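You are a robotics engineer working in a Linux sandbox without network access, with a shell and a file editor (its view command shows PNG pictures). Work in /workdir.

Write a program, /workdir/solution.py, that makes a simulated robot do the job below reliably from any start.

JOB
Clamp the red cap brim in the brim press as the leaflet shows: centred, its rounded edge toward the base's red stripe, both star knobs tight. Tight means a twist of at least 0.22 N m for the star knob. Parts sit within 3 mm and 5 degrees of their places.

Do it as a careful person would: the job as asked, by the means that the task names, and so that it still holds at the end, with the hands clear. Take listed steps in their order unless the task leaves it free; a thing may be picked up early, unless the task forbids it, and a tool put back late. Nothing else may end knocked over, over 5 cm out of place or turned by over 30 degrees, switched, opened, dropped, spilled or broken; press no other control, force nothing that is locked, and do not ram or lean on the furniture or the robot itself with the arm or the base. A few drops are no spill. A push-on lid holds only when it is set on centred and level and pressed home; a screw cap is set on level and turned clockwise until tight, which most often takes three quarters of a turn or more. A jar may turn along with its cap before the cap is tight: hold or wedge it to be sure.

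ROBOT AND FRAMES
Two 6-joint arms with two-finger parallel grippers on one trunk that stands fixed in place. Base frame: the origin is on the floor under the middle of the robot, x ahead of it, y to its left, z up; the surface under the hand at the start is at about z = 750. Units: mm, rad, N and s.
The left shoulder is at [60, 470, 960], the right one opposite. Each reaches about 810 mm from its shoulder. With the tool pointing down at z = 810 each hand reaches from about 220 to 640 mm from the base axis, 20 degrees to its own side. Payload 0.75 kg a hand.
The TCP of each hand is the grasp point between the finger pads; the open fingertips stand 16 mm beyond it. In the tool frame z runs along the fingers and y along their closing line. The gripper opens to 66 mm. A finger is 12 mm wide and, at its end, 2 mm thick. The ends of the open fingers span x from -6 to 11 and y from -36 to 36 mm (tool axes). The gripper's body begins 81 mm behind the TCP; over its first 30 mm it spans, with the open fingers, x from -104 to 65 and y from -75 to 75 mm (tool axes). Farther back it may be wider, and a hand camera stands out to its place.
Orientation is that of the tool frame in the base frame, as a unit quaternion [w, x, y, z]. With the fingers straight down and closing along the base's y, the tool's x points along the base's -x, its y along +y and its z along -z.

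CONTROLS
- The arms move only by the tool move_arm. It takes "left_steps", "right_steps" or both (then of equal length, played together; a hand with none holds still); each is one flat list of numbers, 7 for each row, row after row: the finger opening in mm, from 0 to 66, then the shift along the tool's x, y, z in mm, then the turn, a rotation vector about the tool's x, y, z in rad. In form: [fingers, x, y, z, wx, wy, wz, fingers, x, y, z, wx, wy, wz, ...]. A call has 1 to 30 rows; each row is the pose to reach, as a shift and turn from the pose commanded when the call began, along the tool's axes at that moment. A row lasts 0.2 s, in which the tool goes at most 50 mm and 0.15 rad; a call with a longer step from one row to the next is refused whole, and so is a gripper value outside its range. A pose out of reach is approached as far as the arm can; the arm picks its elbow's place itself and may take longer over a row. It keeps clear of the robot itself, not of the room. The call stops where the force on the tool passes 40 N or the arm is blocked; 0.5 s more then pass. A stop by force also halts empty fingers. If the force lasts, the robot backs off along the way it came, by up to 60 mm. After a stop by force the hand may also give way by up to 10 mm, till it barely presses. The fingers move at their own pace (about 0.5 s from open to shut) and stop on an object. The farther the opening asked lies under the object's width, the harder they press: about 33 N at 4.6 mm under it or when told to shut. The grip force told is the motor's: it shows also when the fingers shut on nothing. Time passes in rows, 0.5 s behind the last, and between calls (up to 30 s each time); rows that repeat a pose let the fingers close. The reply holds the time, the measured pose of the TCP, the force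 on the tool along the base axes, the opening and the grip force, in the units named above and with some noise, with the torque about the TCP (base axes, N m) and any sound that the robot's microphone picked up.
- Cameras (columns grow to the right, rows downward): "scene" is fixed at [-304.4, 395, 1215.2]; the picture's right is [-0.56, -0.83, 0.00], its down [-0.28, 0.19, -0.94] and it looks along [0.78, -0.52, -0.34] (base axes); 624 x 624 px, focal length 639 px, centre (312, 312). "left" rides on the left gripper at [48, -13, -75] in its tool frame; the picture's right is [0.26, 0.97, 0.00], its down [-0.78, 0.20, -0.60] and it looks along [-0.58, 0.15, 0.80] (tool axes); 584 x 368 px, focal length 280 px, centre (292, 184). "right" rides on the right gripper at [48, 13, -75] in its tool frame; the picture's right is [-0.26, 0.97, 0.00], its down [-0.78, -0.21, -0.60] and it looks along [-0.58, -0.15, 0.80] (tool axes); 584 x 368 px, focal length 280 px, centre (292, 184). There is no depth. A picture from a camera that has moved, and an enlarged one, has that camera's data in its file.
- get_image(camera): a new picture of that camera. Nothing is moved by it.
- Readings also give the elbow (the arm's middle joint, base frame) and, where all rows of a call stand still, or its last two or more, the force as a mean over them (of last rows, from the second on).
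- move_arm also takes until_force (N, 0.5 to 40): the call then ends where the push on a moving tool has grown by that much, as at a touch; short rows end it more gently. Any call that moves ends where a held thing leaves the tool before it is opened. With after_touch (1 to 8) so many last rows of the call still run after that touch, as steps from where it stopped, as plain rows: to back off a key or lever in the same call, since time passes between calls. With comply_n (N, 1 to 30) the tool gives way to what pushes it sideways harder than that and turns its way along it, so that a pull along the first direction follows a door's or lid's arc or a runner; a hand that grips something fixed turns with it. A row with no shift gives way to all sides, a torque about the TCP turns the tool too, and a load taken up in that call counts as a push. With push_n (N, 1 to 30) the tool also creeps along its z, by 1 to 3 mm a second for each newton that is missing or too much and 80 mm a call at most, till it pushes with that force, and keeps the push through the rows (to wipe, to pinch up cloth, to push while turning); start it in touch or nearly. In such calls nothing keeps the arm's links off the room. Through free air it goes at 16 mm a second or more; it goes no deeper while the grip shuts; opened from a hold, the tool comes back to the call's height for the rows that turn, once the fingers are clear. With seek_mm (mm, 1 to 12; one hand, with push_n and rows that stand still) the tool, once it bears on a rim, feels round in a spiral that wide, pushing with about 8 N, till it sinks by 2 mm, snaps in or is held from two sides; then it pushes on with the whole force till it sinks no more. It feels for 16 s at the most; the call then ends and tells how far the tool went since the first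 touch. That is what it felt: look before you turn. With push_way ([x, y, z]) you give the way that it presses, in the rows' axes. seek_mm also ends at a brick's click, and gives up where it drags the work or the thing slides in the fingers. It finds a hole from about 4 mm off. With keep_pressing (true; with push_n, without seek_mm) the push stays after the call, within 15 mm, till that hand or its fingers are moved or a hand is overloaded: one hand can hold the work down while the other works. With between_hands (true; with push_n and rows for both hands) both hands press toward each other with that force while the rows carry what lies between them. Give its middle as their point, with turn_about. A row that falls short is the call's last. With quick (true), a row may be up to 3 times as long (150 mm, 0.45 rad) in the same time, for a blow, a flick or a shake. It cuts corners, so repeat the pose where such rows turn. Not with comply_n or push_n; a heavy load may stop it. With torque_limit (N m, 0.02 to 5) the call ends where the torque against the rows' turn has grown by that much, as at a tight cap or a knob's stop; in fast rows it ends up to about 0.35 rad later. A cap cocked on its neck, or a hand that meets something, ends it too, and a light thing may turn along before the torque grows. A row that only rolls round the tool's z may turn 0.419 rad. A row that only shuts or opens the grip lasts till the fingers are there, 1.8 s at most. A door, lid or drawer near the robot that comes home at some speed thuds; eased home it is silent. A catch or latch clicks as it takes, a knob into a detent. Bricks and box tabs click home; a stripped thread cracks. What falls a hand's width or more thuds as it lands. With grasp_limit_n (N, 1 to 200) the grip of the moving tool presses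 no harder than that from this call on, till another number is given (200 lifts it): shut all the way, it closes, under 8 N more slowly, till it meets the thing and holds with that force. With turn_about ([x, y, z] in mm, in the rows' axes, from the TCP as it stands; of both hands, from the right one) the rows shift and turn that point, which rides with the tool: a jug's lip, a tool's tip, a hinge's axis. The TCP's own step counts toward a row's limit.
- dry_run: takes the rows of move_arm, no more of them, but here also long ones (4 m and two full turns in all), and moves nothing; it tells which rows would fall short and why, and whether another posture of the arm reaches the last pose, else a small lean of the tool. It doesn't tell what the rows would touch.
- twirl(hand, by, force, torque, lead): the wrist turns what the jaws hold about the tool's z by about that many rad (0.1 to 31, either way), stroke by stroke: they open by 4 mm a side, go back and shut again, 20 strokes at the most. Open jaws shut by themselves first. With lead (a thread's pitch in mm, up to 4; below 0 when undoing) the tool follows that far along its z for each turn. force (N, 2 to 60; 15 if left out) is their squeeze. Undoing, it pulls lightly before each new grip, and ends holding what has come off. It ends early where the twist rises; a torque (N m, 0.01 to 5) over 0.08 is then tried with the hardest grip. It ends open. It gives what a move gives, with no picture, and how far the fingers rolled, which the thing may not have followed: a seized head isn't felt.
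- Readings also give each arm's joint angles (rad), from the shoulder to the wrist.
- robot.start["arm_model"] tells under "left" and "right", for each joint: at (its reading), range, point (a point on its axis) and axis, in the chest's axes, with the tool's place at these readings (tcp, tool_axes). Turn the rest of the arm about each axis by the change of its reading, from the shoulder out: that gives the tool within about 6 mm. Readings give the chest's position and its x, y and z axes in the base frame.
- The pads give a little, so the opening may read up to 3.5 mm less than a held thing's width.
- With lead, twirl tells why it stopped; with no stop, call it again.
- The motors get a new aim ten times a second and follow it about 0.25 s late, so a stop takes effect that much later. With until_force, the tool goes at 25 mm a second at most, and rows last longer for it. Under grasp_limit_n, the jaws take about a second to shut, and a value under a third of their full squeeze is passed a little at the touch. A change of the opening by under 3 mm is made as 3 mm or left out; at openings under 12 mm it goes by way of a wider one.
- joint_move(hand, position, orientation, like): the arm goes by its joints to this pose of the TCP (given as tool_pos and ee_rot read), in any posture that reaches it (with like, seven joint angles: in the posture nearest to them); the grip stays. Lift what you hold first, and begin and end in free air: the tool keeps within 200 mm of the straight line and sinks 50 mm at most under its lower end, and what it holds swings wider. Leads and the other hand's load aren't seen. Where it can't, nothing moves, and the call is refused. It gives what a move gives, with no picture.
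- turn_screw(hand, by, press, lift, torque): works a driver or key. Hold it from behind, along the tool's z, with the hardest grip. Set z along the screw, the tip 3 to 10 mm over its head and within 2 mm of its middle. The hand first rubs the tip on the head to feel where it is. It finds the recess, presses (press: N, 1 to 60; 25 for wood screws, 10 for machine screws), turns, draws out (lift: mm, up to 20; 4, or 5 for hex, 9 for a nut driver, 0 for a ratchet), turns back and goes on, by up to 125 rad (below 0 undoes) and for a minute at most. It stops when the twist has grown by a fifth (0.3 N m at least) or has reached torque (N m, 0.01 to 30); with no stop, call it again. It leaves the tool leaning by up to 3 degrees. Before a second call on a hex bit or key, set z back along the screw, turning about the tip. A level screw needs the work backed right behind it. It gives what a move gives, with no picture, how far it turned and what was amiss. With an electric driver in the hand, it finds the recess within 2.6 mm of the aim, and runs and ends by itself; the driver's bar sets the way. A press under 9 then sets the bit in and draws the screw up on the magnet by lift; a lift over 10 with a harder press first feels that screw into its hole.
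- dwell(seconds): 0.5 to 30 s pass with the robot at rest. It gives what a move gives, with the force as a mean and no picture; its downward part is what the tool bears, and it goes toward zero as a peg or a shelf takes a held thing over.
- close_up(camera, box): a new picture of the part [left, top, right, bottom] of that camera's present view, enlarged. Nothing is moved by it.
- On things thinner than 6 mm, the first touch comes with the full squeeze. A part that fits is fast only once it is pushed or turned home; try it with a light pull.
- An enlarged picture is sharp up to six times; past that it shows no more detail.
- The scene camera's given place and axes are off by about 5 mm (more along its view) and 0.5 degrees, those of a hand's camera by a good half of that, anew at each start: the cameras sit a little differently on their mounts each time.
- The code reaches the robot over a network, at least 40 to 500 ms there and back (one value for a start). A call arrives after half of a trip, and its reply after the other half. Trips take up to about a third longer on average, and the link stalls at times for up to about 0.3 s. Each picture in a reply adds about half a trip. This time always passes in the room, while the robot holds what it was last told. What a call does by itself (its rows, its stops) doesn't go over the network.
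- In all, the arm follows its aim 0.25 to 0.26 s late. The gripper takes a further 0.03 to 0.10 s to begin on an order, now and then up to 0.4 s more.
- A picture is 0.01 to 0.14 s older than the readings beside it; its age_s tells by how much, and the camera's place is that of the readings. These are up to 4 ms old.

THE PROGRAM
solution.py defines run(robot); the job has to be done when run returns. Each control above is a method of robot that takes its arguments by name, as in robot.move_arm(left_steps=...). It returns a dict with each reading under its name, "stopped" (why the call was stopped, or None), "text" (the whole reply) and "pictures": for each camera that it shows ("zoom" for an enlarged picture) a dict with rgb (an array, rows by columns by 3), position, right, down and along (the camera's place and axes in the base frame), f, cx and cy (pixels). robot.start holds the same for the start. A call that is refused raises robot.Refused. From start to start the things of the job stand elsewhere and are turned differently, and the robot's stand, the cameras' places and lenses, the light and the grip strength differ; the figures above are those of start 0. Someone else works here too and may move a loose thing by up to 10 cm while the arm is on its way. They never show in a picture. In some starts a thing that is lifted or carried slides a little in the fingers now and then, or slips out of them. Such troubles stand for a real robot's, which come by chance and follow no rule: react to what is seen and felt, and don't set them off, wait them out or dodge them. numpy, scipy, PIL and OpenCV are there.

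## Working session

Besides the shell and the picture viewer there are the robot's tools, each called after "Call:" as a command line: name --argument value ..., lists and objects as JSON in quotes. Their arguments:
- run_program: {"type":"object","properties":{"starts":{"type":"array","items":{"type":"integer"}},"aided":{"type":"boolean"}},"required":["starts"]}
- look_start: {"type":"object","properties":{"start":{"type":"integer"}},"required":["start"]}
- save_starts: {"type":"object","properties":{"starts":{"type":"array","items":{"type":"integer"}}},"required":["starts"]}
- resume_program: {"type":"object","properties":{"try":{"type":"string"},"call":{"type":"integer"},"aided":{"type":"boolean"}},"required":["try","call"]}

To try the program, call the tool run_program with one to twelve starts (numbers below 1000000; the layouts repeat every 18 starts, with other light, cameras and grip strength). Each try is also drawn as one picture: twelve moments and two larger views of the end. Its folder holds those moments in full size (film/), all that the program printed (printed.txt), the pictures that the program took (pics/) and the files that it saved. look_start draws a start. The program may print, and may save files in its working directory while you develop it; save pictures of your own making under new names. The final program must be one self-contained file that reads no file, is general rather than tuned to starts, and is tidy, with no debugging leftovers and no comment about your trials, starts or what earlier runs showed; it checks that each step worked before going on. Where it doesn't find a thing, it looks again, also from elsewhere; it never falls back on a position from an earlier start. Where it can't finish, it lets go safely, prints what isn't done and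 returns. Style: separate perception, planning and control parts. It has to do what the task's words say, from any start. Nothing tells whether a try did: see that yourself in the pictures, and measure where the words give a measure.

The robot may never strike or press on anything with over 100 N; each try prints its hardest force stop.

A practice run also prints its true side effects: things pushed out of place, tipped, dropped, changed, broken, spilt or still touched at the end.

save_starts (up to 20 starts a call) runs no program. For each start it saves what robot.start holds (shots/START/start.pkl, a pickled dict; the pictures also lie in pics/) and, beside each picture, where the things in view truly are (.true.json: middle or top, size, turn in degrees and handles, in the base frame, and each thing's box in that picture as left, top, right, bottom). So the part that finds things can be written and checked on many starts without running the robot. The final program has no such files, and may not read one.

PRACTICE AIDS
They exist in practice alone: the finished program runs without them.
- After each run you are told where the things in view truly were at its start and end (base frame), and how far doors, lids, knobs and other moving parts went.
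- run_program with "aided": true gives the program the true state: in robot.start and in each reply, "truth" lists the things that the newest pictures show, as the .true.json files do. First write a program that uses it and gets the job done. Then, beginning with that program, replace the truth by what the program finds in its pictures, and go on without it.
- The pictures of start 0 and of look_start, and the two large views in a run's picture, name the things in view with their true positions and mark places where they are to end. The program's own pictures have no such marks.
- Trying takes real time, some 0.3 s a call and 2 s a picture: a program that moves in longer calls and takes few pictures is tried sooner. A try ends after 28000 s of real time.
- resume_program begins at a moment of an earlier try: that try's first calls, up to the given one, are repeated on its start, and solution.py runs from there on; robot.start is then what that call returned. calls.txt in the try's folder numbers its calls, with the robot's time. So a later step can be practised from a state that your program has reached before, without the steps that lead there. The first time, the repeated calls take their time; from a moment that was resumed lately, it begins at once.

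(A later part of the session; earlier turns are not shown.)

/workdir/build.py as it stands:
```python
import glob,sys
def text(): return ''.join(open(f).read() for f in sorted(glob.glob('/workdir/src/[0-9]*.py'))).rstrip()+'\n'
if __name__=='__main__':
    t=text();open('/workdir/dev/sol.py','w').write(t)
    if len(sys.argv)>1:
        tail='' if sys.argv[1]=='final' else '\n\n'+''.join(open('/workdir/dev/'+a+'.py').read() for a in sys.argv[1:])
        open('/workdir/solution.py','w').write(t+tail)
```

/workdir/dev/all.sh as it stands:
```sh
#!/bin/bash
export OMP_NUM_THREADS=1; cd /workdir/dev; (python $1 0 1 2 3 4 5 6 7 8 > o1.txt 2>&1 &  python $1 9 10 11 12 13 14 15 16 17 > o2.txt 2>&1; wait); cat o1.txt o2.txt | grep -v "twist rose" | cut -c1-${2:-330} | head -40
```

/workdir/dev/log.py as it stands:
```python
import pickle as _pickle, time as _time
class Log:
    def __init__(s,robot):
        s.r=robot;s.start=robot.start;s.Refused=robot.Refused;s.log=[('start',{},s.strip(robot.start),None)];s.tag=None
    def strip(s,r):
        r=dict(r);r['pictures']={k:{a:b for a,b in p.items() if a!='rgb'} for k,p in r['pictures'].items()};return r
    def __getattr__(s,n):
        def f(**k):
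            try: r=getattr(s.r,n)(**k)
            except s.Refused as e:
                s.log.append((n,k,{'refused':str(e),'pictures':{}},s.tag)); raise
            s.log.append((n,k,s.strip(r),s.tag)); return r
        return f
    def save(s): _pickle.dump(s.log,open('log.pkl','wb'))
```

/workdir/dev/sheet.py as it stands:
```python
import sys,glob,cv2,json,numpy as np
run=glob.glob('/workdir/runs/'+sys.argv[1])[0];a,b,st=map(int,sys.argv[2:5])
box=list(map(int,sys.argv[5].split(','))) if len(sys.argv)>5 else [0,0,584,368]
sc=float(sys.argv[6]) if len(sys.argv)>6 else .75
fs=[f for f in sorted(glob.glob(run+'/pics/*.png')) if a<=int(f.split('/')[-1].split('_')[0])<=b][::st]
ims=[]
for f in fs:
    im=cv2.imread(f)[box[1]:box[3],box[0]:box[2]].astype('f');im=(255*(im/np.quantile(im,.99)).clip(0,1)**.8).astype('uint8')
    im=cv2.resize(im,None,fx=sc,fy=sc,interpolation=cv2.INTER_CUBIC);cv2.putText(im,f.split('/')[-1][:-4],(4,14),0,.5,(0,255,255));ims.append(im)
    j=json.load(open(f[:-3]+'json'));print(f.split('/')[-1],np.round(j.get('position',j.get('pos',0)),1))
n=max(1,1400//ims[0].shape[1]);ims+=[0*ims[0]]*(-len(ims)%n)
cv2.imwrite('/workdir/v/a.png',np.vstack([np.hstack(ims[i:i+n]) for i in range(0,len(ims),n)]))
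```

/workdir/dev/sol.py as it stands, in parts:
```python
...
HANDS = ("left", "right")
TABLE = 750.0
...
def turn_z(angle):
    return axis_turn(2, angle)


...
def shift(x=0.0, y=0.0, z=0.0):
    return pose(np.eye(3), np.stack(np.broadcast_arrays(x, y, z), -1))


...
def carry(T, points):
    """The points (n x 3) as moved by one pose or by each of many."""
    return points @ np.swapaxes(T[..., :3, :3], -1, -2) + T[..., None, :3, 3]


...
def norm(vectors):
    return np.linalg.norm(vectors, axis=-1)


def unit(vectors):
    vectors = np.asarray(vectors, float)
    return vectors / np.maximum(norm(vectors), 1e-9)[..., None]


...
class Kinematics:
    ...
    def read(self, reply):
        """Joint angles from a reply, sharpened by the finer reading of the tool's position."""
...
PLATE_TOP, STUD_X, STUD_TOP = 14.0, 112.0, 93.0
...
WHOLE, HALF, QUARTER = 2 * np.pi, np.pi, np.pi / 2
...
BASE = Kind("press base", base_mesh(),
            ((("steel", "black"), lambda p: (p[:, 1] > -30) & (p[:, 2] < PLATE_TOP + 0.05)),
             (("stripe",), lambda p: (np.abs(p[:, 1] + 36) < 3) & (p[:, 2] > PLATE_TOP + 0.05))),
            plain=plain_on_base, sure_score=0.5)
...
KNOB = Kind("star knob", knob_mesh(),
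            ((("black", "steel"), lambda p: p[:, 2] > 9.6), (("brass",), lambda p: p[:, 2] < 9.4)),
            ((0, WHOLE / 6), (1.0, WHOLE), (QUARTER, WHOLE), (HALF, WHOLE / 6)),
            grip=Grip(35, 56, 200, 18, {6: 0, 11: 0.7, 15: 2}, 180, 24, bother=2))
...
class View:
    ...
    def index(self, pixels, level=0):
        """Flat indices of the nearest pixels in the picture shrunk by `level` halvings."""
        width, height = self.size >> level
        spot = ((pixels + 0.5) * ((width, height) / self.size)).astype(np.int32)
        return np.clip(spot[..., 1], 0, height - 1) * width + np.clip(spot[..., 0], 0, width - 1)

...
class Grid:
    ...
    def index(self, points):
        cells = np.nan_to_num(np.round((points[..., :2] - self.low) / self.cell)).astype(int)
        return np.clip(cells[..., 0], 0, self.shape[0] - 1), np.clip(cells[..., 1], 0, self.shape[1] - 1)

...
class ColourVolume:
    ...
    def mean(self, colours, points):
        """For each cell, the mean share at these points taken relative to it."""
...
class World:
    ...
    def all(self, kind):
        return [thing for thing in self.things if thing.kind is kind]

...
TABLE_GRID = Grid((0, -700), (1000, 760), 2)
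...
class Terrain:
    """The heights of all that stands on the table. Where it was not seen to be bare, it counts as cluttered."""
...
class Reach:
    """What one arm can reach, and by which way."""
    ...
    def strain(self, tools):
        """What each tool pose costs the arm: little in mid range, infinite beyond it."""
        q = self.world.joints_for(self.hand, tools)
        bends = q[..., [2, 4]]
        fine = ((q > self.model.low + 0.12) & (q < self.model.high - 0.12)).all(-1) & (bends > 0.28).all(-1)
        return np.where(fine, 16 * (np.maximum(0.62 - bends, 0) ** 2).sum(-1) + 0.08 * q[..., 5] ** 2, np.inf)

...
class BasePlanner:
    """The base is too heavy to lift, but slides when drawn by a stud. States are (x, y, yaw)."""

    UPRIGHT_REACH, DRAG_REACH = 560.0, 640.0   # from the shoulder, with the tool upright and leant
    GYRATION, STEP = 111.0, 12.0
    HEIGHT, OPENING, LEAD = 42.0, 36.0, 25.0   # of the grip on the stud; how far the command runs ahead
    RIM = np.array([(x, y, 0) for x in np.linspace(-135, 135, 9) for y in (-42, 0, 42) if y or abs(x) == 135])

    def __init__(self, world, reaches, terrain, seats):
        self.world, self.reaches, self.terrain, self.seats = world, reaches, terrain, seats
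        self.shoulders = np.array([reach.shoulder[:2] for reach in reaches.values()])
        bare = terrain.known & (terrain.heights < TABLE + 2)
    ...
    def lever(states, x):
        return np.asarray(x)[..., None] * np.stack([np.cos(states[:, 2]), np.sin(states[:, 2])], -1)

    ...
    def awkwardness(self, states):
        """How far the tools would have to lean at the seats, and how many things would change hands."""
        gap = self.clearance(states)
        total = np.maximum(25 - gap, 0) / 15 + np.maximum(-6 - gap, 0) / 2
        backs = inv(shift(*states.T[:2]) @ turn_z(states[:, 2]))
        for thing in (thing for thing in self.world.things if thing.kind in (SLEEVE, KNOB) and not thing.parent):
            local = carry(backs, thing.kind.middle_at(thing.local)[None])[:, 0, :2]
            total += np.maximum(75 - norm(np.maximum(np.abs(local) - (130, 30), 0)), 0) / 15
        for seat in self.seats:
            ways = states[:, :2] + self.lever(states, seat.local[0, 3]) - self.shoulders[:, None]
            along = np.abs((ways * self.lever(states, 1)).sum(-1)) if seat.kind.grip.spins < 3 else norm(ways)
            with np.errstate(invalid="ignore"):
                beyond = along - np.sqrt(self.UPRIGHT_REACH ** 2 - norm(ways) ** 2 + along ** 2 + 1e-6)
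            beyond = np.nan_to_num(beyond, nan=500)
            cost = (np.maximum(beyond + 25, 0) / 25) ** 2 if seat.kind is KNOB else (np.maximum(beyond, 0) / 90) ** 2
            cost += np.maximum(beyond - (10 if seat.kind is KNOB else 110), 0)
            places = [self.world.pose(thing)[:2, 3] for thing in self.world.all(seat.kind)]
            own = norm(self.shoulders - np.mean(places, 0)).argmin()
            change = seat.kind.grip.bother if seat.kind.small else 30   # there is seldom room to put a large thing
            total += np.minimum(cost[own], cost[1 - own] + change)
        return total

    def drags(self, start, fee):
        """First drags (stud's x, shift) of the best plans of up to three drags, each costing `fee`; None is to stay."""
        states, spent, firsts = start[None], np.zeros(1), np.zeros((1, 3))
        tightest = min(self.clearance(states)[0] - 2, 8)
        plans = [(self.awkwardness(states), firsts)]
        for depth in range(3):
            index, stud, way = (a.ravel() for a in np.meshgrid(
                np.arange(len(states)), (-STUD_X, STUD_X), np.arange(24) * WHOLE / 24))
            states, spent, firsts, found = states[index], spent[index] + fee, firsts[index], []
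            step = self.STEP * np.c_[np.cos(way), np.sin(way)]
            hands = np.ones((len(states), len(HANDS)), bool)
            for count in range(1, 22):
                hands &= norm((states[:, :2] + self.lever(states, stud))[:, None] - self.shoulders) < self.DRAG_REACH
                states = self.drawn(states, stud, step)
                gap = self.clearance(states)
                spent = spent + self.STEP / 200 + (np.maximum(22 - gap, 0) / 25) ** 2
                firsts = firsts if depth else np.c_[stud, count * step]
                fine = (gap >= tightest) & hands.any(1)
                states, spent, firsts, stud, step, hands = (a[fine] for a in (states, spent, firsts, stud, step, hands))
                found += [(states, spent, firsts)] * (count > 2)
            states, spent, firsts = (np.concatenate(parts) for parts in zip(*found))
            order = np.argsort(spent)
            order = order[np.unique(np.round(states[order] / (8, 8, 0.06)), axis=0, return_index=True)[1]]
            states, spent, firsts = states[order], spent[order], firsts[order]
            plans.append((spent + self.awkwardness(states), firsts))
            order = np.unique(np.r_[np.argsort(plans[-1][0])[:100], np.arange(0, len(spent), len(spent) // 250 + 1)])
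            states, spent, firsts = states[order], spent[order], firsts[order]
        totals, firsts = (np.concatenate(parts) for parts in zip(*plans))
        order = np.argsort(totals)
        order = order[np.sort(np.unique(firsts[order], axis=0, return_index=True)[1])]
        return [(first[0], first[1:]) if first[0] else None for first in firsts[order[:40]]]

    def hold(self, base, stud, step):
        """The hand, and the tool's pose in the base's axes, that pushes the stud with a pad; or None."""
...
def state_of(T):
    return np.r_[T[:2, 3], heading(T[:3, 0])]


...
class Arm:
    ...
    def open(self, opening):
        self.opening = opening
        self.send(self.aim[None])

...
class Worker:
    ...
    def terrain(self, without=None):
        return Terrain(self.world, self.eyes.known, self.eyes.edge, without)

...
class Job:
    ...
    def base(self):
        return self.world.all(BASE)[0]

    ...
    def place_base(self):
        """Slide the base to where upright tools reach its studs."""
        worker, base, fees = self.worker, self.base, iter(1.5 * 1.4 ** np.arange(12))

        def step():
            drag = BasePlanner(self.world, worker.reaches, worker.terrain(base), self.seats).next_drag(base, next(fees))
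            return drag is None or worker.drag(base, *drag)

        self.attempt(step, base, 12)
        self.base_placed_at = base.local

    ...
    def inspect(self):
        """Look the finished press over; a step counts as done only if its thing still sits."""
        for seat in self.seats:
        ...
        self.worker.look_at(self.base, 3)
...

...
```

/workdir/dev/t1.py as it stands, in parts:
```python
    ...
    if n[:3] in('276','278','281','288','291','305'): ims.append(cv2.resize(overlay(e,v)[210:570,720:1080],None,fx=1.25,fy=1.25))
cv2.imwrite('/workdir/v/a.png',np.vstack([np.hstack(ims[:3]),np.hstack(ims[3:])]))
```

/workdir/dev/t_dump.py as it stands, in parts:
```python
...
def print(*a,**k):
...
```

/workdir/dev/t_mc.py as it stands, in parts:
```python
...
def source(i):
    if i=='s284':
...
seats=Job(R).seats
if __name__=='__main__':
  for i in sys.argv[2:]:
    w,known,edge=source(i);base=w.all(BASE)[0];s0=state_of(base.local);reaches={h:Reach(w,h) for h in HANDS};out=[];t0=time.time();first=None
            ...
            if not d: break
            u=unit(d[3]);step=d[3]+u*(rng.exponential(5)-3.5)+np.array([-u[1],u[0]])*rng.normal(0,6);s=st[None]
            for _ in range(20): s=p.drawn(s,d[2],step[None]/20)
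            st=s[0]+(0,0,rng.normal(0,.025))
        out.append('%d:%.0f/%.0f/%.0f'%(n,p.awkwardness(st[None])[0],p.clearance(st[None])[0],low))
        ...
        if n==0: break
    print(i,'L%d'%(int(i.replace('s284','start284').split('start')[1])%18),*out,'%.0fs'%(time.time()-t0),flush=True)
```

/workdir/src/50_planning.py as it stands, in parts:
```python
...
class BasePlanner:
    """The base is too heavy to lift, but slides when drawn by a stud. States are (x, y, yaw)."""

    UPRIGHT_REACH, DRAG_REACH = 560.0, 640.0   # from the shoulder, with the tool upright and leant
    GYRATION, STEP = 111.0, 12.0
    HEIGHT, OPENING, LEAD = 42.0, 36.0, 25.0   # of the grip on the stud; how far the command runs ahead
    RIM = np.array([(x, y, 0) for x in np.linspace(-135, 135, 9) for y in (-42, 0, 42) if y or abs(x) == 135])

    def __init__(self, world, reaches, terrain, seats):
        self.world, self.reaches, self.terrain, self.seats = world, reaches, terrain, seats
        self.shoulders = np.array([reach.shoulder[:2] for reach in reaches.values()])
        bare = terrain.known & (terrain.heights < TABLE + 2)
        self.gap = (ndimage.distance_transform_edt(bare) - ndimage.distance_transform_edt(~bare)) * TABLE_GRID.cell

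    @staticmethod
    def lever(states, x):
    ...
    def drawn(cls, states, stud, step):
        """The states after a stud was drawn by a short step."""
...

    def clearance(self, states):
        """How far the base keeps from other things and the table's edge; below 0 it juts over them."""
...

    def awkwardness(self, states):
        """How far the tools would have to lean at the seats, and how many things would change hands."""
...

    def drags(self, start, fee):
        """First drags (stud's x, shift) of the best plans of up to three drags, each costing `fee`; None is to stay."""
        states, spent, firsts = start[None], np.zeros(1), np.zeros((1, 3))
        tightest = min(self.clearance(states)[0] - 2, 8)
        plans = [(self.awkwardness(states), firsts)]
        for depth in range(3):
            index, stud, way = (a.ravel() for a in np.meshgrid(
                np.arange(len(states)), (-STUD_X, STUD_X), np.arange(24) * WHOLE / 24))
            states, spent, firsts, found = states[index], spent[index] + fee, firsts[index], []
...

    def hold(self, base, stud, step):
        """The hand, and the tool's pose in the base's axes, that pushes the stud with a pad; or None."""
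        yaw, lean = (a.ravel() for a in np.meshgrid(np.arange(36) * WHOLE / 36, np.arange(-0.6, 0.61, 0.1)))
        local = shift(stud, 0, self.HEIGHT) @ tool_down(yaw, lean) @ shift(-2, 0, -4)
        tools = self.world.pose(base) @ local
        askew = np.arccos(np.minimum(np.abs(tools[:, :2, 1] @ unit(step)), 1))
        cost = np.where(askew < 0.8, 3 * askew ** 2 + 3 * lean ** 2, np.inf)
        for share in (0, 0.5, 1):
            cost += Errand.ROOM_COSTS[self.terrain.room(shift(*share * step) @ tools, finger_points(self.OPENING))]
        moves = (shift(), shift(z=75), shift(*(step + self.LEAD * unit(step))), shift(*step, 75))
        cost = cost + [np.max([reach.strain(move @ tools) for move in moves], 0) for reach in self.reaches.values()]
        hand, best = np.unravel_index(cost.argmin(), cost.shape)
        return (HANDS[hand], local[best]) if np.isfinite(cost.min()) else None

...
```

```bash
cd /workdir/dev; cat > t_e6.py <<'E'
from t_mc import *
w,known,edge=source('s284');base=w.all(BASE)[0];reaches={h:Reach(w,h) for h in HANDS}
for st in (state_of(base.local),np.r_[397,9,np.radians(-156)],np.r_[442,17,np.radians(-160)],np.r_[414,22,np.radians(-167)],np.r_[393,24,np.radians(-152)]):
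    base.local=shift(*st[:2],TABLE)@turn_z(st[2]);p=BasePlanner(w,reaches,Terrain(w,known,edge,base),seats);print(st)
    for d in p.drags(st,2.)[:5]:
        if d is None: print('  stay');continue
        s=st[:2]+p.lever(st[None],d[0])[0];h=p.hold(base,*d)
        print('  ',d[0],d[1].round(),norm(s-p.shoulders).round(),norm(s+d[1]-p.shoulders).round(),h and h[0])
im=cv2.applyColorMap(((p.terrain.heights-750)*2.2).clip(0,255).astype('uint8'),cv2.COLORMAP_JET);im[~known]//=3
i,j=TABLE_GRID.index(carry(base.local,BASE.cloud));im[i,j]=255
cv2.imwrite('/workdir/v/a.png',cv2.resize(im[::-1,::-1][100:420,170:560],None,fx=2,fy=2))
E
python t_e6.py
```

```text
[429.44  15.91  -2.65]
   112.0 [-36.   0.] [576. 502.] [561. 484.] right
   112.0 [ 0. 60.] [576. 502.] [524. 554.] right
   112.0 [-9. 35.] [576. 502.] [541. 527.] right
   -112.0 [36.  0.] [616. 706.] [643. 730.] left
   112.0 [-31.  18.] [576. 502.] [546. 502.] right
[397.     9.    -2.72]
   112.0 [46. 12.] [560. 484.] [570. 518.] left
   112.0 [42. 24.] [560. 484.] [557. 526.] left
   112.0 [48.  0.] [560. 484.] [581. 509.] right
   112.0 [35. -9.] [560. 484.] [583. 494.] right
   -112.0 [-9. 35.] [605. 676.] [574. 697.] left
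[442.    17.    -2.79]
   -112.0 [-25.  25.] [640. 708.] [604. 710.] left
   -112.0 [-34. -34.] [640. 708.] [638. 660.] left
   -112.0 [-36.   0.] [640. 708.] [613. 684.] left
   -112.0 [-52.  30.] [640. 708.] [581. 697.] left
   -112.0 [-31. -18.] [640. 708.] [629. 674.] left
[414.    22.    -2.91]
   112.0 [  9. -35.] [534. 519.] [569. 493.] right
   112.0 [ 24. -42.] [534. 519.] [582. 495.] right
   112.0 [ -0. -60.] [534. 519.] [588. 466.] right
   112.0 [81. 22.] [534. 519.] [558. 579.] left
   112.0 [ -0. -36.] [534. 519.] [566. 487.] right
[393.    24.    -2.65]
   -112.0 [48.  0.] [584. 688.] [620. 719.] left
   112.0 [  9. -35.] [552. 491.] [588. 465.] right
   112.0 [ 31. -18.] [552. 491.] [582. 491.] right
   -112.0 [ 31. -18.] [584. 688.] [619. 694.] left
   112.0 [35. -9.] [552. 491.] [576. 500.] right
```

View /workdir/v/a.png

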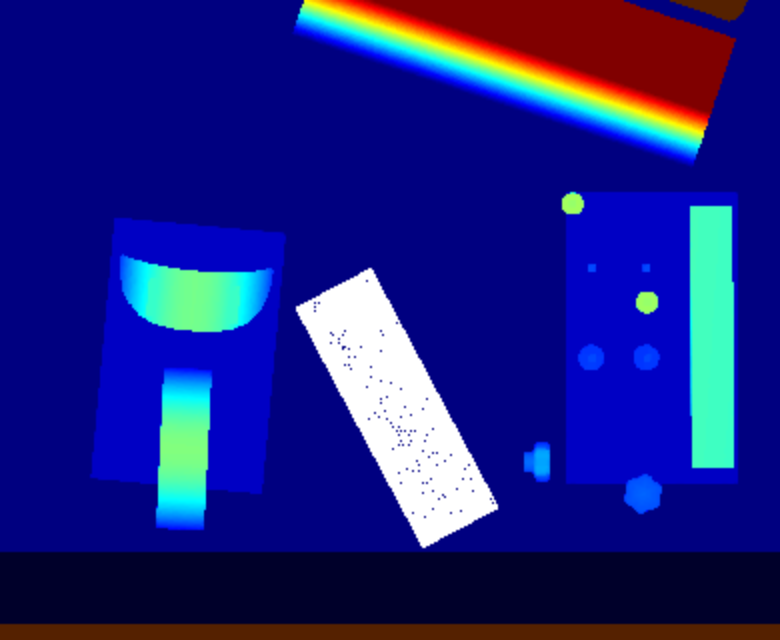

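```bash
cd /workdir; python - <<'E'
import sys
sys.path.insert(0,'/workdir/dev'); from ed import *
sub('50',"cost += np.maximum(beyond - (10 if seat.kind is KNOB else 110), 0)","cost += 3 * np.maximum(beyond - (10 if seat.kind is KNOB else 110), 0)")
sub('50',"of the best plans of up to three drags","of the best plans of up to five drags")
sub('50',"""        for depth in range(3):
            index, stud, way = (a.ravel() for a in np.meshgrid(
                np.arange(len(states)), (-STUD_X, STUD_X), np.arange(24) * WHOLE / 24))
""","""        for depth in range(5):
            hopeful = np.flatnonzero(spent + fee < min(totals.min() for totals, _ in plans))
            index, stud, way = (a.ravel() for a in np.meshgrid(hopeful, (-STUD_X, STUD_X), np.arange(24) * WHOLE / 24))
""")
sub('50',"""            states, spent, firsts = (np.concatenate(parts) for parts in zip(*found))
""","""            states, spent, firsts = (np.concatenate(parts) for parts in zip(*found))
            if not len(states):
                break
""")
sub('50',"""np.argsort(plans[-1][0])[:100], np.arange(0, len(spent), len(spent) // 250 + 1)""","""np.argsort(plans[-1][0])[:200], np.arange(0, len(spent), len(spent) // 800 + 1)""")
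E
python build.py; cd dev; export OMP_NUM_THREADS=1; (timeout 500 python t_mc.py 8 s284 028_start122 > o1.txt 2>&1 & timeout 500 /usr/bin/env python t_mc.py 8 031_start230 031_start219 > o2.txt 2>&1; wait); cat o1.txt o2.txt | cut -c1-200
```

```text
s284 L14 5:5/-2/-6 8:17/4/4 6:4/2/2 7:17/4/4 4:4/16/-4 11:16/7/6 8:38/6/2 4:3/14/6 52s
028_start122 L14 3:5/12/8 6:3/16/11 5:4/16/8 6:3/10/6 3:3/18/-2 6:16/8/8 3:5/6/6 4:3/16/10 24s
031_start230 L14 4:7/-8/-8 7:24/8/-8 7:4/2/2 6:5/4/4 7:55/10/10 11:25/4/4 11:220/14/6 8:4/8/-2 67s
031_start219 L3 2:18/8/8 4:17/12/12 2:17/-2/-2 3:17/10/10 4:18/10/10 3:23/12/12 5:29/12/10 2:17/13/13 48s
```

```bash
cd /workdir/dev; export OMP_NUM_THREADS=1; cat >> t_mc.py <<'E'
E
sed -i 's/for trial in range(int(sys.argv\[1\])):/for trial in (range(int(sys.argv[1])) if "," not in sys.argv[1] else eval(sys.argv[1])):/; s/d=first if n==0 and trial else/d=first if n==0 and first else/' t_mc.py
cat > t_e7.py <<'E'
from t_mc import *
w,known,edge=source('031_start230');base=w.all(BASE)[0];reaches={h:Reach(w,h) for h in HANDS}
p=BasePlanner(w,reaches,Terrain(w,known,edge,base),seats)
im=cv2.applyColorMap(((p.terrain.heights-750)*2.2).clip(0,255).astype('uint8'),cv2.COLORMAP_JET);im[~known]//=3
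i,j=TABLE_GRID.index(carry(base.local,BASE.cloud));im[i,j]=255
cv2.imwrite('/workdir/v/a.png',cv2.resize(im[::-1,::-1][100:420,170:560],None,fx=1.5,fy=1.5));print(p.shoulders,edge)
E
V=1 python t_mc.py 6,4 031_start230 | sed 's/np.float64//' | cut -c1-150; python t_e7.py
```

```text
   [428.  14.] -152 clear [16.] awk [223.4] -> ('right', (112.0), array([-36.,  62.]))
   [395.  39.] -173 clear [8.] awk [143.9] -> ('left', (112.0), array([22., 81.]))
   [421.  78.] -194 clear [11.] awk [238.] -> ('left', (-112.0), array([-9., 35.]))
   [400.  97.] -184 clear [6.] awk [112.8] -> ('left', (-112.0), array([  9., -35.]))
   [413.  81.] -191 clear [14.] awk [202.5] -> ('left', (-112.0), array([ -9., -35.]))
   [403.  67.] -201 clear [14.] awk [229.6] -> ('left', (-112.0), array([31., 18.]))
   [430.  70.] -193 clear [16.] awk [275.7] -> ('left', (112.0), array([  -0., -132.]))
   [437.   3.] -160 clear [22.] awk [318.3] -> ('left', (112.0), array([-31., -18.]))
   [404.  -9.] -161 clear [16.] awk [263.8] -> ('left', (-112.0), array([18., 31.]))
   [426.  12.] -157 clear [26.] awk [252.7] -> ('left', (-112.0), array([-25.,  25.]))
   [403.  23.] -148 clear [10.] awk [120.8] -> ('left', (-112.0), array([35., -9.]))
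   [435.  27.] -154 clear [12.] awk [226.1] -> ('left', (-112.0), array([-30., -52.]))
   [428.  14.] -152 clear [16.] awk [223.4] -> ('right', (112.0), array([-36.,  62.]))
   [398.  50.] -171 clear [10.] awk [119.7] -> ('left', (112.0), array([ 9., 35.]))
   [418.  66.] -178 clear [24.] awk [196.6] -> ('left', (-112.0), array([35., -9.]))
   [452.  62.] -183 clear [36.] awk [312.9] -> ('left', (112.0), array([-48.,   0.]))
   [400.  62.] -180 clear [16.] awk [168.2] -> ('right', (112.0), array([ 48., -83.]))
   [441.  25.] -160 clear [24.] awk [218.4] -> ('left', (112.0), array([-25., -25.]))
   [404.   9.] -157 clear [16.] awk [206.9] -> ('left', (-112.0), array([-18.,  31.]))
   [400.  25.] -149 clear [10.] awk [54.6] -> None
031_start230 L14 11:220/14/6 7:55/10/10 21s
[[  62.35  471.79]
 [  62.92 -462.18]] 250.0
```

```bash
cd /workdir/dev; export OMP_NUM_THREADS=1; cat > t_e8.py <<'E'
from t_mc import *
import inspect,textwrap
src=textwrap.dedent(inspect.getsource(BasePlanner.drags)).replace("        order = np.unique(np.r_","        b=plans[-1][0].argmin();print('    depth',depth,len(hopeful),len(states),'best %.1f spent %.1f'%(plans[-1][0][b],spent[b]),states[b,:2].round(),round(np.degrees(states[b,2])),firsts[b].round())\n        order = np.unique(np.r_")
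exec(src);BasePlanner.drags=drags
w,known,edge=source('031_start230');base=w.all(BASE)[0];reaches={h:Reach(w,h) for h in HANDS}
for n,(x,y,a) in enumerate(((428,14,-152),(395,39,-173),(421,78,-194),(400,97,-184))):
    st=np.r_[x,y,np.radians(a)];base.local=shift(*st[:2],TABLE)@turn_z(st[2]);p=BasePlanner(w,reaches,Terrain(w,known,edge,base),seats);print(st)
    for d in p.drags(st,1.5*1.4**n)[:6]:
        if d is None: print('  stay');continue
        s=st[:2]+p.lever(st[None],d[0])[0];h=p.hold(base,*d)
        print('  ',d[0],d[1].round(),norm(s-p.shoulders).round(),norm(s+d[1]-p.shoulders).round(),h and h[0])
E
python t_e8.py
```

```text
[428.    14.    -2.65]
    depth 0 1 52 best 91.8 spent 2.5 [391.  12.] -143 [-112.  -46.   12.]
    depth 1 52 2156 best 21.6 spent 4.9 [388.  17.] -141 [-112.  -35.   -9.]
    depth 2 851 6005 best 22.5 spent 5.7 [389.  18.] -142 [112.  -9.  35.]
    depth 3 919 7161 best 24.5 spent 7.6 [389.  18.] -143 [-112.   35.   -9.]
    depth 4 973 7861 best 26.0 spent 9.3 [389.  17.] -141 [-112.   35.   -9.]
   -112.0 [-35.  -9.] [616. 703.] [597. 674.] left
   -112.0 [-18. -31.] [616. 703.] [624. 668.] left
   112.0 [-9. 35.] [576. 500.] [541. 525.] right
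   -112.0 [ -9. -35.] [616. 703.] [633. 671.] left
   -112.0 [35. -9.] [616. 703.] [649. 720.] left
   -112.0 [36.  0.] [616. 703.] [644. 728.] left
[395.    39.    -3.02]
    depth 0 1 137 best 124.7 spent 2.8 [416.  56.] -166 [-112.   18.   31.]
    depth 1 137 4165 best 24.2 spent 7.3 [383.  12.] -139 [112.  22. -81.]
    depth 2 860 6944 best 24.1 spent 7.6 [388.  23.] -145 [112.  31. -18.]
    depth 3 943 7976 best 26.6 spent 9.9 [388.  22.] -145 [112.  31.  18.]
    depth 4 984 9175 best 19.5 spent 14.4 [393. -44.] -205 [-112.   36.    0.]
   -112.0 [36.  0.] [610. 679.] [637. 703.] left
   112.0 [35.  9.] [498. 535.] [507. 559.] left
   -112.0 [ -0. -48.] [610. 679.] [644. 644.] left
   112.0 [ 31. -18.] [498. 535.] [529. 533.] right
   112.0 [ 22. -81.] [498. 535.] [581. 473.] right
   112.0 [ 51. -51.] [498. 535.] [567. 514.] right
[421.    78.    -3.39]
    depth 0 1 101 best 130.2 spent 3.9 [401.  96.] -187 [-112.  -18.   31.]
    depth 1 101 3371 best 49.1 spent 7.3 [394.  24.] -149 [ 112.   -0. -132.]
    depth 2 839 6289 best 28.8 spent 11.8 [389.  17.] -143 [-112.   31.   18.]
    depth 3 958 7213 best 31.1 spent 14.3 [390.  19.] -141 [ 112.   31. -116.]
    depth 4 908 8370 best 22.5 spent 18.9 [390.  -6.] -224 [-112.  -18.  -31.]
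   -112.0 [-18. -31.] [629. 694.] [637. 658.] left
   -112.0 [31. 18.] [629. 694.] [641. 728.] left
   112.0 [  31. -116.] [444. 620.] [558. 531.] left
   112.0 [ 25. -25.] [444. 620.] [479. 608.] left
   112.0 [ -9. -35.] [444. 620.] [468. 584.] left
   112.0 [-19. -70.] [444. 620.] [494. 549.] left
[400.    97.    -3.21]
    depth 0 1 39 best 193.2 spent 4.7 [403.  79.] -193 [-112.   -0.  -36.]
    depth 1 39 2401 best 96.3 spent 11.4 [396.  29.] -157 [-112.   35.   -9.]
    depth 2 750 7674 best 31.1 spent 14.6 [391.  26.] -146 [-112.   18.  -31.]
    depth 3 952 8843 best 35.4 spent 18.5 [391.  20.] -144 [-112.   31.  -18.]
    depth 4 917 10405 best 28.0 spent 24.6 [387.   4.] -230 [-112.   -0.  -84.]
   -112.0 [ -0. -84.] [590. 711.] [648. 648.] left
   -112.0 [ 52. -30.] [590. 711.] [649. 723.] None
   -112.0 [ 18. -31.] [590. 711.] [624. 699.] left
   -112.0 [ 31. -18.] [590. 711.] [626. 718.] left
   -112.0 [ -0. -60.] [590. 711.] [631. 665.] left
   -112.0 [ 58. -16.] [590. 711.] [645. 738.] left
```

View /workdir/v/a.png

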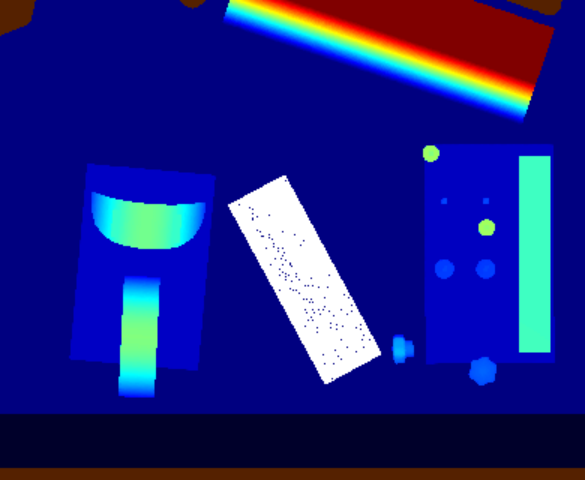

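```bash
cd /workdir; python - <<'E'
import sys
sys.path.insert(0,'/workdir/dev'); from ed import *
s=open('src/50_planning.py').read()
a=s.index("    def drags(self, start, fee):");b=s.index("    def hold(self, base, stud, step):")
s=s[:a]+'''    def fan_out(self, states, tightest):
        """All drags from these states that keep this clearance: whence, stud and shift, the state after, the cost."""
        index, stud, way = (a.ravel() for a in np.meshgrid(
            np.arange(len(states)), (-STUD_X, STUD_X), np.arange(24) * WHOLE / 24))
        states, cost, step = states[index], np.zeros(len(index)), self.STEP * np.c_[np.cos(way), np.sin(way)]
        hands, found = np.ones((len(states), len(HANDS)), bool), []
        for count in range(1, 22):
            hands &= norm((states[:, :2] + self.lever(states, stud))[:, None] - self.shoulders) < self.DRAG_REACH
            states = self.drawn(states, stud, step)
            gap = self.clearance(states)
            cost = cost + self.STEP / 200 + (np.maximum(22 - gap, 0) / 25) ** 2
            fine = (gap >= tightest) & hands.any(1)
            index, states, cost, stud, step, hands = (a[fine] for a in (index, states, cost, stud, step, hands))
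            found += [(index, np.c_[stud, count * step], states, cost)] * (count > 2)
        return (np.concatenate(parts) for parts in zip(*found))

    def drags(self, start, fee):
        """First drags (stud's x, shift) of the best plans, each drag costing `fee`; None is to stay."""
        states, spent, firsts, tried = start[None], np.zeros(1), np.zeros((1, 3)), []
        tightest = min(self.clearance(states)[0] - 2, 8)
        plans = [(self.awkwardness(states), firsts)]
        for depth in range(7):
            index, drags, states, cost = self.fan_out(states, tightest)
            spent, firsts = spent[index] + cost + fee, firsts[index] if depth else drags
            order = np.argsort(spent)
            cells, kept = np.unique(np.round(states[order] / self.CELL) @ (1e6, 1e3, 1), return_index=True)
            states, spent, firsts = (a[order[kept]] for a in (states, spent, firsts))
            totals = spent + np.mean([self.awkwardness(states + miss) for miss in self.MISSES], 0)
            plans.append((totals, firsts))
            hopeful = spent + fee < min(totals.min(initial=np.inf) for totals, _ in plans)
            order = np.flatnonzero(hopeful & ~np.isin(cells, tried))
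            order = order[np.argsort(spent[order])[:1200]]
            states, spent, firsts, tried = states[order], spent[order], firsts[order], np.r_[tried, cells[order]]
        totals, firsts = (np.concatenate(parts) for parts in zip(*plans))
        order = np.argsort(totals)
        order = order[np.sort(np.unique(firsts[order], axis=0, return_index=True)[1])]
        return [(first[0], first[1:]) if first[0] else None for first in firsts[order[:40]]]

'''+s[b:]
open('src/50_planning.py','w').write(s)
sub('50',"""    GYRATION, STEP = 111.0, 12.0
""","""    GYRATION, STEP = 111.0, 12.0
    CELL = (10, 10, 0.07)                      # within which states count as the same
    MISSES = ((8, 0, 0), (-8, 0, 0), (0, 8, 0), (0, -8, 0))   # by which a drag may end off its aim
""")
sub('70',"1.5 * 1.4 ** np.arange(12)","1.5 * 1.25 ** np.arange(12)")
E
sed -i 's/1.5\*1.4\*\*n/1.5*1.25**n/' dev/t_mc.py
python build.py; cd dev; export OMP_NUM_THREADS=1; (timeout 560 python t_mc.py 8 s284 028_start122 > o1.txt 2>&1 & timeout 560 /usr/bin/env python t_mc.py 8 031_start230 031_start219 > o2.txt 2>&1; wait); cat o1.txt o2.txt | cut -c1-200
```

```text
s284 L14 7:5/10/8 11:4/12/6 10:4/12/12 9:5/10/10 8:5/-6/-6 11:57/10/17 9:4/10/4 11:36/2/6 115s
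028_start122 L14 7:4/10/-10 7:3/16/14 7:3/16/15 7:3/18/10 7:3/12/-6 8:3/14/8 9:4/10/10 11:3/16/14 79s
031_start230 L14 7:3/14/8 6:3/16/6 11:4/12/10 6:4/4/4 10:4/6/-4 7:4/8/8 11:184/16/9 11:3/12/12 114s
031_start219 L3 3:18/8/8 3:18/4/4 4:18/3/3 3:17/10/10 3:18/10/10 3:18/4/4 3:18/6/6 3:18/4/4 77s
```

```bash
cd /workdir/dev; export OMP_NUM_THREADS=1; sed -i 's/st=s\[0\]+(0,0,rng.normal(0,.025))/st=s[0]+(0,0,rng.normal(0,.025))*np.array(trial<99)/; s/rng.normal(0,6);s=st\[None\]/rng.normal(0,6);s=st[None];step=step if trial<99 else d[3]/' t_mc.py; V=1 python t_mc.py 99,6 031_start230 | sed 's/np.float64//;s/array//' | cut -c1-150
```

```text
   [428.  14.] -152 clear [16.] awk [223.4] -> ('right', (112.0), ([-30.,  52.]))
   [409.  39.] -167 clear [20.] awk [146.9] -> ('left', (112.0), ([ 0., 48.]))
   [412.  63.] -179 clear [28.] awk [191.2] -> ('left', (112.0), ([18., 31.]))
   [429.  78.] -187 clear [23.] awk [234.6] -> ('left', (-112.0), ([-18., -31.]))
   [414.  63.] -196 clear [20.] awk [260.1] -> ('left', (112.0), ([ 25., -25.]))
   [442.  47.] -191 clear [42.] awk [351.1] -> ('left', (112.0), ([-34.,  34.]))
   [405.  69.] -198 clear [16.] awk [221.2] -> ('left', (-112.0), ([ -9., -35.]))
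   [402.  51.] -207 clear [10.] awk [256.] -> ('right', (-112.0), ([-48., -83.]))
   [384.   5.] -231 clear [18.] awk [3.3] -> None
   [428.  14.] -152 clear [16.] awk [223.4] -> ('right', (112.0), ([-30.,  52.]))
   [399.  34.] -170 clear [12.] awk [151.4] -> ('right', (-112.0), ([ 18., -31.]))
   [409.  17.] -179 clear [26.] awk [248.] -> ('left', (112.0), ([42., 73.]))
   [438.  56.] -200 clear [14.] awk [349.2] -> ('left', (112.0), ([-12., -46.]))
   [434.  33.] -188 clear [46.] awk [348.] -> ('left', (112.0), ([ 9., 35.]))
   [445.  47.] -197 clear [28.] awk [377.] -> ('left', (112.0), ([-42.,  24.]))
   [405.  67.] -199 clear [16.] awk [227.6] -> ('left', (112.0), ([  9., -35.]))
   [427.  49.] -192 clear [38.] awk [314.1] -> ('left', (112.0), ([-18.,  31.]))
   [411.  68.] -201 clear [9.] awk [248.] -> ('left', (112.0), ([ -0., -36.]))
   [418.  48.] -194 clear [28.] awk [288.9] -> ('left', (112.0), ([ 12., -46.]))
   [437.  20.] -183 clear [52.] awk [338.2] -> ('right', (112.0), ([-30.,  52.]))
   [401.  49.] -194 clear [12.] awk [246.2] -> ('left', (-112.0), ([ 9., 35.]))
031_start230 L14 8:3/18/10 11:184/16/9 31s
```

```bash
cd /workdir/dev; export OMP_NUM_THREADS=1; for r in ../runs/0{28,30,31,33}_*; do awk '/DRAG/{d=1;n=0} d&&/  at /{n++; if(n==3){for(i=1;i<=NF;i++) if($i=="tilt") printf "%s ",$(i+1); d=0}}' $r/trace.txt; done; echo; cat > t_e9.py <<'E'
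from t_mc import *
w,known,edge=source('031_start230');base=w.all(BASE)[0];reaches={h:Reach(w,h) for h in HANDS}
for dist in (620,640,660,675,690,700):
  row=[]
  for th in (0,30,60,90,120,150,180):
    p=BasePlanner(w,reaches,Terrain(w,known,edge,base),seats);u=unit(np.array([1.,1.02]));s=p.shoulders[1]+dist*u
    base.local=shift(*(s-(112,0)),TABLE)@turn_z(np.pi);step=(turn_z(np.radians(180-th))[:2,:2]@u)*40
    p.reaches={'left':reaches['right'],'right':reaches['right']};h=p.hold(base,-112,step)
    T=h and base.local@h[1];row.append('-' if not h else 'l%.0f,a%.0f,s%.1f'%(np.degrees(np.arccos(-T[2,2])),np.degrees(np.arccos(abs(T[:2,1]@unit(step)).clip(0,1))),reaches['right'].strain(T)))
  print(dist,*row)
E
python t_e9.py
```

```text
0 29 0 28 0 28 11 23 0 23 0 6 23 28 1 17 0 23 0 17 17 0 0 0 23 0 0 17 11 0 0 0 23 17 23 0 0 0 28 22 17 0 23 0 0 0 5 28 0 0 6 23 34 0 0 23 0 0 23 0 0 0 23 0 0 17 0 
620 l23,a34,s0.1 l23,a16,s0.1 l17,a6,s0.0 l17,a4,s0.0 l23,a14,s0.0 l34,a34,s0.2 -
640 l34,a36,s0.2 l29,a16,s0.1 l23,a6,s0.0 l23,a4,s0.0 l29,a14,s0.0 - -
660 l34,a46,s0.4 l34,a26,s0.1 l29,a6,s0.0 l29,a4,s0.0 l34,a24,s0.2 - -
675 - l34,a36,s0.0 l34,a6,s0.0 l29,a4,s0.0 - - -
690 - l34,a46,s0.0 l34,a16,s0.0 l34,a4,s0.0 - - -
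700 - - - - - - -
```

```bash
cd /workdir; python - <<'E'
import sys
sys.path.insert(0,'/workdir/dev'); from ed import *
sub('50',"""            hands &= norm((states[:, :2] + self.lever(states, stud))[:, None] - self.shoulders) < self.DRAG_REACH
""","""            ways = (states[:, :2] + self.lever(states, stud))[:, None] - self.shoulders
            outward = (unit(ways) * unit(step)[:, None]).sum(-1)
            hands &= norm(ways) < self.DRAG_REACH - 40 * outward ** 2
""")
sub('50',"UPRIGHT_REACH, DRAG_REACH = 560.0, 640.0   # from","UPRIGHT_REACH, DRAG_REACH = 560.0, 675.0   # from")
E
grep -n "def unit" -A4 src/10_geometry.py; python build.py; cd dev; export OMP_NUM_THREADS=1; (timeout 560 python t_mc.py 8 s284 028_start122 > o1.txt 2>&1 & timeout 560 /usr/bin/env python t_mc.py 8 031_start230 031_start219 > o2.txt 2>&1; wait); cat o1.txt o2.txt | cut -c1-200;  V=1 python t_mc.py 99, 031_start230 | sed 's/np.float64//;s/array//' | cut -c1-150
```

```text
89:def unit(vectors):
90-    vectors = np.asarray(vectors, float)
91-    return vectors / np.maximum(norm(vectors), 1e-9)[..., None]
92-
93-
s284 L14 4:9/-12/-12 5:3/12/12 3:5/12/12 3:4/10/10 4:3/14/14 3:4/12/12 5:3/18/8 4:4/16/16 28s
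028_start122 L14 4:4/6/6 4:4/12/12 5:4/4/4 4:4/12/12 4:4/14/14 3:4/10/10 4:4/10/10 4:3/14/14 30s
031_start230 L14 3:3/20/13 5:4/10/10 4:4/12/12 5:4/10/2 5:4/12/8 4:3/14/4 4:4/8/8 5:4/10/10 38s
031_start219 L3 3:18/4/4 3:18/6/6 3:17/8/8 4:17/12/12 4:17/9/9 5:18/6/6 3:17/6/6 3:18/3/3 90s
   [428.  14.] -152 clear [16.] awk [223.4] -> ('left', (-112.0), ([-16., -58.]))
   [404. -22.] -164 clear [14.] awk [308.7] -> ('left', (112.0), ([ 34., 128.]))
   [438.  44.] -196 clear [34.] awk [364.3] -> ('left', (-112.0), ([-59., -59.]))
   [396.  20.] -216 clear [14.] awk [107.8] -> ('right', (-112.0), ([-24., -42.]))
   [388.  -4.] -228 clear [12.] awk [3.5] -> None
031_start230 L14 4:4/12/12 8s
```

```bash
cd /workdir; python - <<'E'
import sys
sys.path.insert(0,'/workdir/dev'); from ed import *
sub('50',"np.maximum(-6 - gap, 0) / 2","np.maximum(-5 - gap, 0)")
s=open('dev/t_mc.py').read()
s=s.replace("if __name__=='__main__':\n","import tracemalloc\nif __name__=='__main__':\n  tracemalloc.start()\n").replace("'%.0fs'%(time.time()-t0),flush=True)","'%.0fs %.0fMB'%(time.time()-t0,tracemalloc.get_traced_memory()[1]/1e6),flush=True);tracemalloc.reset_peak()")
open('dev/t_mc.py','w').write(s)
E
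python build.py; ls -d runs/0{24,25,26,27,29}_* | while read d; do ls $d/ck_*place_base* >/dev/null 2>&1 && echo $(basename $d) $(( ${d##*start} % 18 )); done | awk '$2<2||$2>15' | tr '\n' ';'; cd dev; export OMP_NUM_THREADS=1; (timeout 560 python t_mc.py 5 031_start218 031_start220 031_start221 031_start222 028_start115 030_start200 028_start117 > o1.txt 2>&1 & timeout 560 python t_mc.py 5 033_start260 033_start244 031_start225 030_start205 030_start209 031_start228 031_start229 028_start123 > o2.txt 2>&1; wait); echo; cat o1.txt o2.txt | cut -c1-200
```

```text
024_start70 16;024_start71 17;024_start72 0;026_start73 1;026_start88 16;027_start91 1;
031_start218 L2 2:6/10/10 2:7/-4/-4 2:8/2/2 4:14/16/16 5:7/12/12 43s 104MB
031_start220 L4 3:7/10/10 4:6/16/8 2:8/14/14 3:7/14/14 4:7/15/14 45s 106MB
031_start221 L5 2:2/14/14 3:3/4/-14 2:3/6/6 3:2/8/6 3:2/8/8 9s 96MB
031_start222 L6 1:1/22/22 1:1/24/22 1:1/18/18 1:1/14/14 1:1/20/20 2s 46MB
028_start115 L7 5:7/4/-14 4:6/8/8 6:6/2/2 3:6/8/8 4:6/8/8 46s 105MB
030_start200 L2 2:7/14/12 2:9/10/8 4:8/8/8 2:7/10/8 3:7/6/-2 30s 107MB
028_start117 L9 1:1/26/17 1:1/28/17 1:1/28/17 1:2/20/17 1:2/14/14 2s 47MB
033_start260 L8 3:2/14/14 3:2/14/-4 3:3/8/8 3:2/14/14 3:2/14/10 12s 101MB
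033_start244 L10 2:14/34/16 2:15/18/11 2:14/18/18 2:15/12/12 3:14/14/4 41s 104MB
031_start225 L9 1:1/26/16 1:1/28/16 1:1/28/16 1:2/22/16 1:2/14/14 3s 46MB
030_start205 L7 3:12/26/24 5:6/10/10 3:14/24/24 3:6/8/8 3:13/21/20 58s 104MB
030_start209 L11 1:15/8/8 1:15/10/10 1:15/6/6 1:16/-6/-6 1:16/-2/-2 35s 110MB
031_start228 L12 2:6/10/10 3:7/6/6 2:7/20/20 2:7/12/12 2:7/2/2 21s 105MB
031_start229 L13 1:3/10/10 1:3/14/14 1:3/10/10 1:4/2/2 1:4/-2/-2 4s 96MB
028_start123 L15 2:6/4/4 3:5/10/10 2:6/2/2 4:6/8/8 2:6/4/4 21s 102MB
```

```bash
cd /workdir/dev; export OMP_NUM_THREADS=1; (timeout 300 python t_mc.py 5 024_start70 024_start71 026_start88 > o1.txt 2>&1 & timeout 300 python t_mc.py 5 024_start72 026_start73 027_start91 > o2.txt 2>&1; wait); cat o1.txt o2.txt | cut -c1-200; timeout 400 ./all.sh mock.py 200
```

```text
024_start70 L16 2:4/16/16 2:5/-2/-2 2:4/14/14 2:4/12/12 2:4/14/14 13s 103MB
024_start71 L17 0:15/30/30 3s 102MB
026_start88 L16 2:4/15/15 2:5/2/2 2:4/8/8 2:4/14/14 2:5/10/10 16s 102MB
024_start72 L0 2:1/20/-2 2:2/28/-2 2:0/34/-2 2:1/44/-2 2:2/4/-2 6s 46MB
026_start73 L1 2:2/18/18 2:2/20/20 2:3/18/18 2:3/20/20 2:3/18/18 6s 95MB
027_start91 L1 2:3/8/8 2:5/-2/-2 2:2/16/16 2:2/18/18 2:2/6/6 8s 95MB
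0 Dr lowL14 briL14 sleR0 sleR0 uppR0 wasR0 wasR0 knoR0 T0.4 knoR0 T0.3 | 126 calls 74 pics 285s cpu 15s
1 Dr Dr lowL7 briL15 sleR7 sleR52 uppR0 wasR0 wasR0 knoR0 T0.3 knoR0 T0.3 | 134 calls 76 pics 293s cpu 15s
2 Dl Dl lowL7 briL0 sleR29 sleR0 uppR0 wasR29 wasR0 knoR7* knoL0 T0.4 knoR0 T0.3 | 145 calls 81 pics 318s cpu 26s
3 Dl Dl Dl lowL0 briL0 sleR7 sleL30 uppR30 wasR0 wasL15 knoR0 T0.3 knoR25* knoR22* knoL0 T0.2 | 165 calls 88 pics 376s cpu 45s
4 Dr Dl Dl lowL7 briL0 sleR14 sleL22 uppR7 wasR0 wasL15 knoR0 T0.2 knoR15* knoL14* knoL0 T0.4 | 165 calls 88 pics 364s cpu 47s
5 Dl Dl lowL0 briL0 sleR0 sleR0 uppR0 wasR0 wasR0 knoR0 T0.2 knoR0 T0.4 | 133 calls 76 pics 284s cpu 22s
6 Dr lowL7 briL7 sleR0 sleR0 uppR0 wasR0 wasR7 knoR0 T0.2 knoR45* knoR0 T0.1 | 136 calls 79 pics 296s cpu 20s
7 Dr Dl Dl Dl lowL0 briL0 sleR7 sleR22 uppR15 wasR7 wasR22 knoR0 T0.3 knoL45* knoL17* knoL22* knoL0 T0.2 | 179 calls 95 pics 398s cpu 42s
8 Dr Dr Dr lowL14 briL15 sleR0 sleR45 uppR0 wasR0 wasR0 knoR0 T0.2 knoR45* knoR10* knoR22* knoR0 T0.3 | 168 calls 93 pics 372s cpu 35s
9 Dl lowL0 briL0 sleR0 sleR0 uppR0 wasR0 wasR0 knoR0 T0.3 knoR0 T0.3 | 127 calls 74 pics 265s cpu 13s
10 Dl Dl lowL0 briL0 sleR0 sleR52* sleL7 uppR22 wasR0 wasL29 knoR0 T0.3 knoR22* knoL0 T0.4 | 158 calls 86 pics 355s cpu 34s
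11 incomplete
12 Dl Dl lowL0 briL0 sleR0 sleR30 uppR7 wasR0 wasR22 knoR0 T0.2 knoR15* knoL0 T0.2 | 148 calls 81 pics 325s cpu 26s
13 Dl lowL0 briL0 sleR0 sleR0 uppR0 wasR0 wasR0 knoR0 T0.2 knoR0 T0.4 | 126 calls 74 pics 271s cpu 15s
14 Dl Dl Dl lowL0 briL0 sleR15 sleR15 uppR0 wasR15 wasR0 knoR0* knoL0 T0.2 knoR52* knoR0 T0.3 | 160 calls 88 pics 357s cpu 37s
15 Dl Dl lowL0 briL0 sleR29 sleR45 uppL14 wasR22 wasR0 knoR0* knoL0 T0.3 knoR0 T0.4 | 157 calls 83 pics 346s cpu 28s
16 Dl Dl lowL0 briL0 sleR0 sleR14 uppR0 wasR0 wasR14 knoR0 T0.2 knoR7* knoL0 T0.4 | 142 calls 81 pics 302s cpu 25s
17 lowL0 briL0 sleR0* sleL0 sleR0 uppR22 wasL29 wasR0 knoL0 T0.4 knoR0 T0.2 | 137 calls 77 pics 312s cpu 23s
```

```bash
cd /workdir; ls runs/035_start273/pics | grep png | tr '\n' ' ' | sed 's/.png//g;s/_right/r/g;s/_left/l/g' | cut -c500-1400; echo; python dev/sheet.py 035_start273 440 600 1 150,60,430,300 0.55 | wc -l
```

```text
 313r 318r 322r 324r 326r 330r 332r 334r 338r 340r 342r 344r 347r 350l 352l 356l 359l 361l 363l 366l 369r 373r 376r 378r 381r 385r 388r 390r 394l 396l 400l 402l 404l 406l 408l 410l 419l 421l 423l 430l 439l 446l 454l 463l 470l 478l 487l 501r 503r 507r 511r 515r 518l 520l 524l 526l 530l 532l 534l 538l 541l 543l 551l 553l 556l 558l 560l 564l 566l 568l 572l 574l 582l 590l 599l 607l 615l 623l 631l 638l 652l 656l 658l 660l 662l 

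34
```

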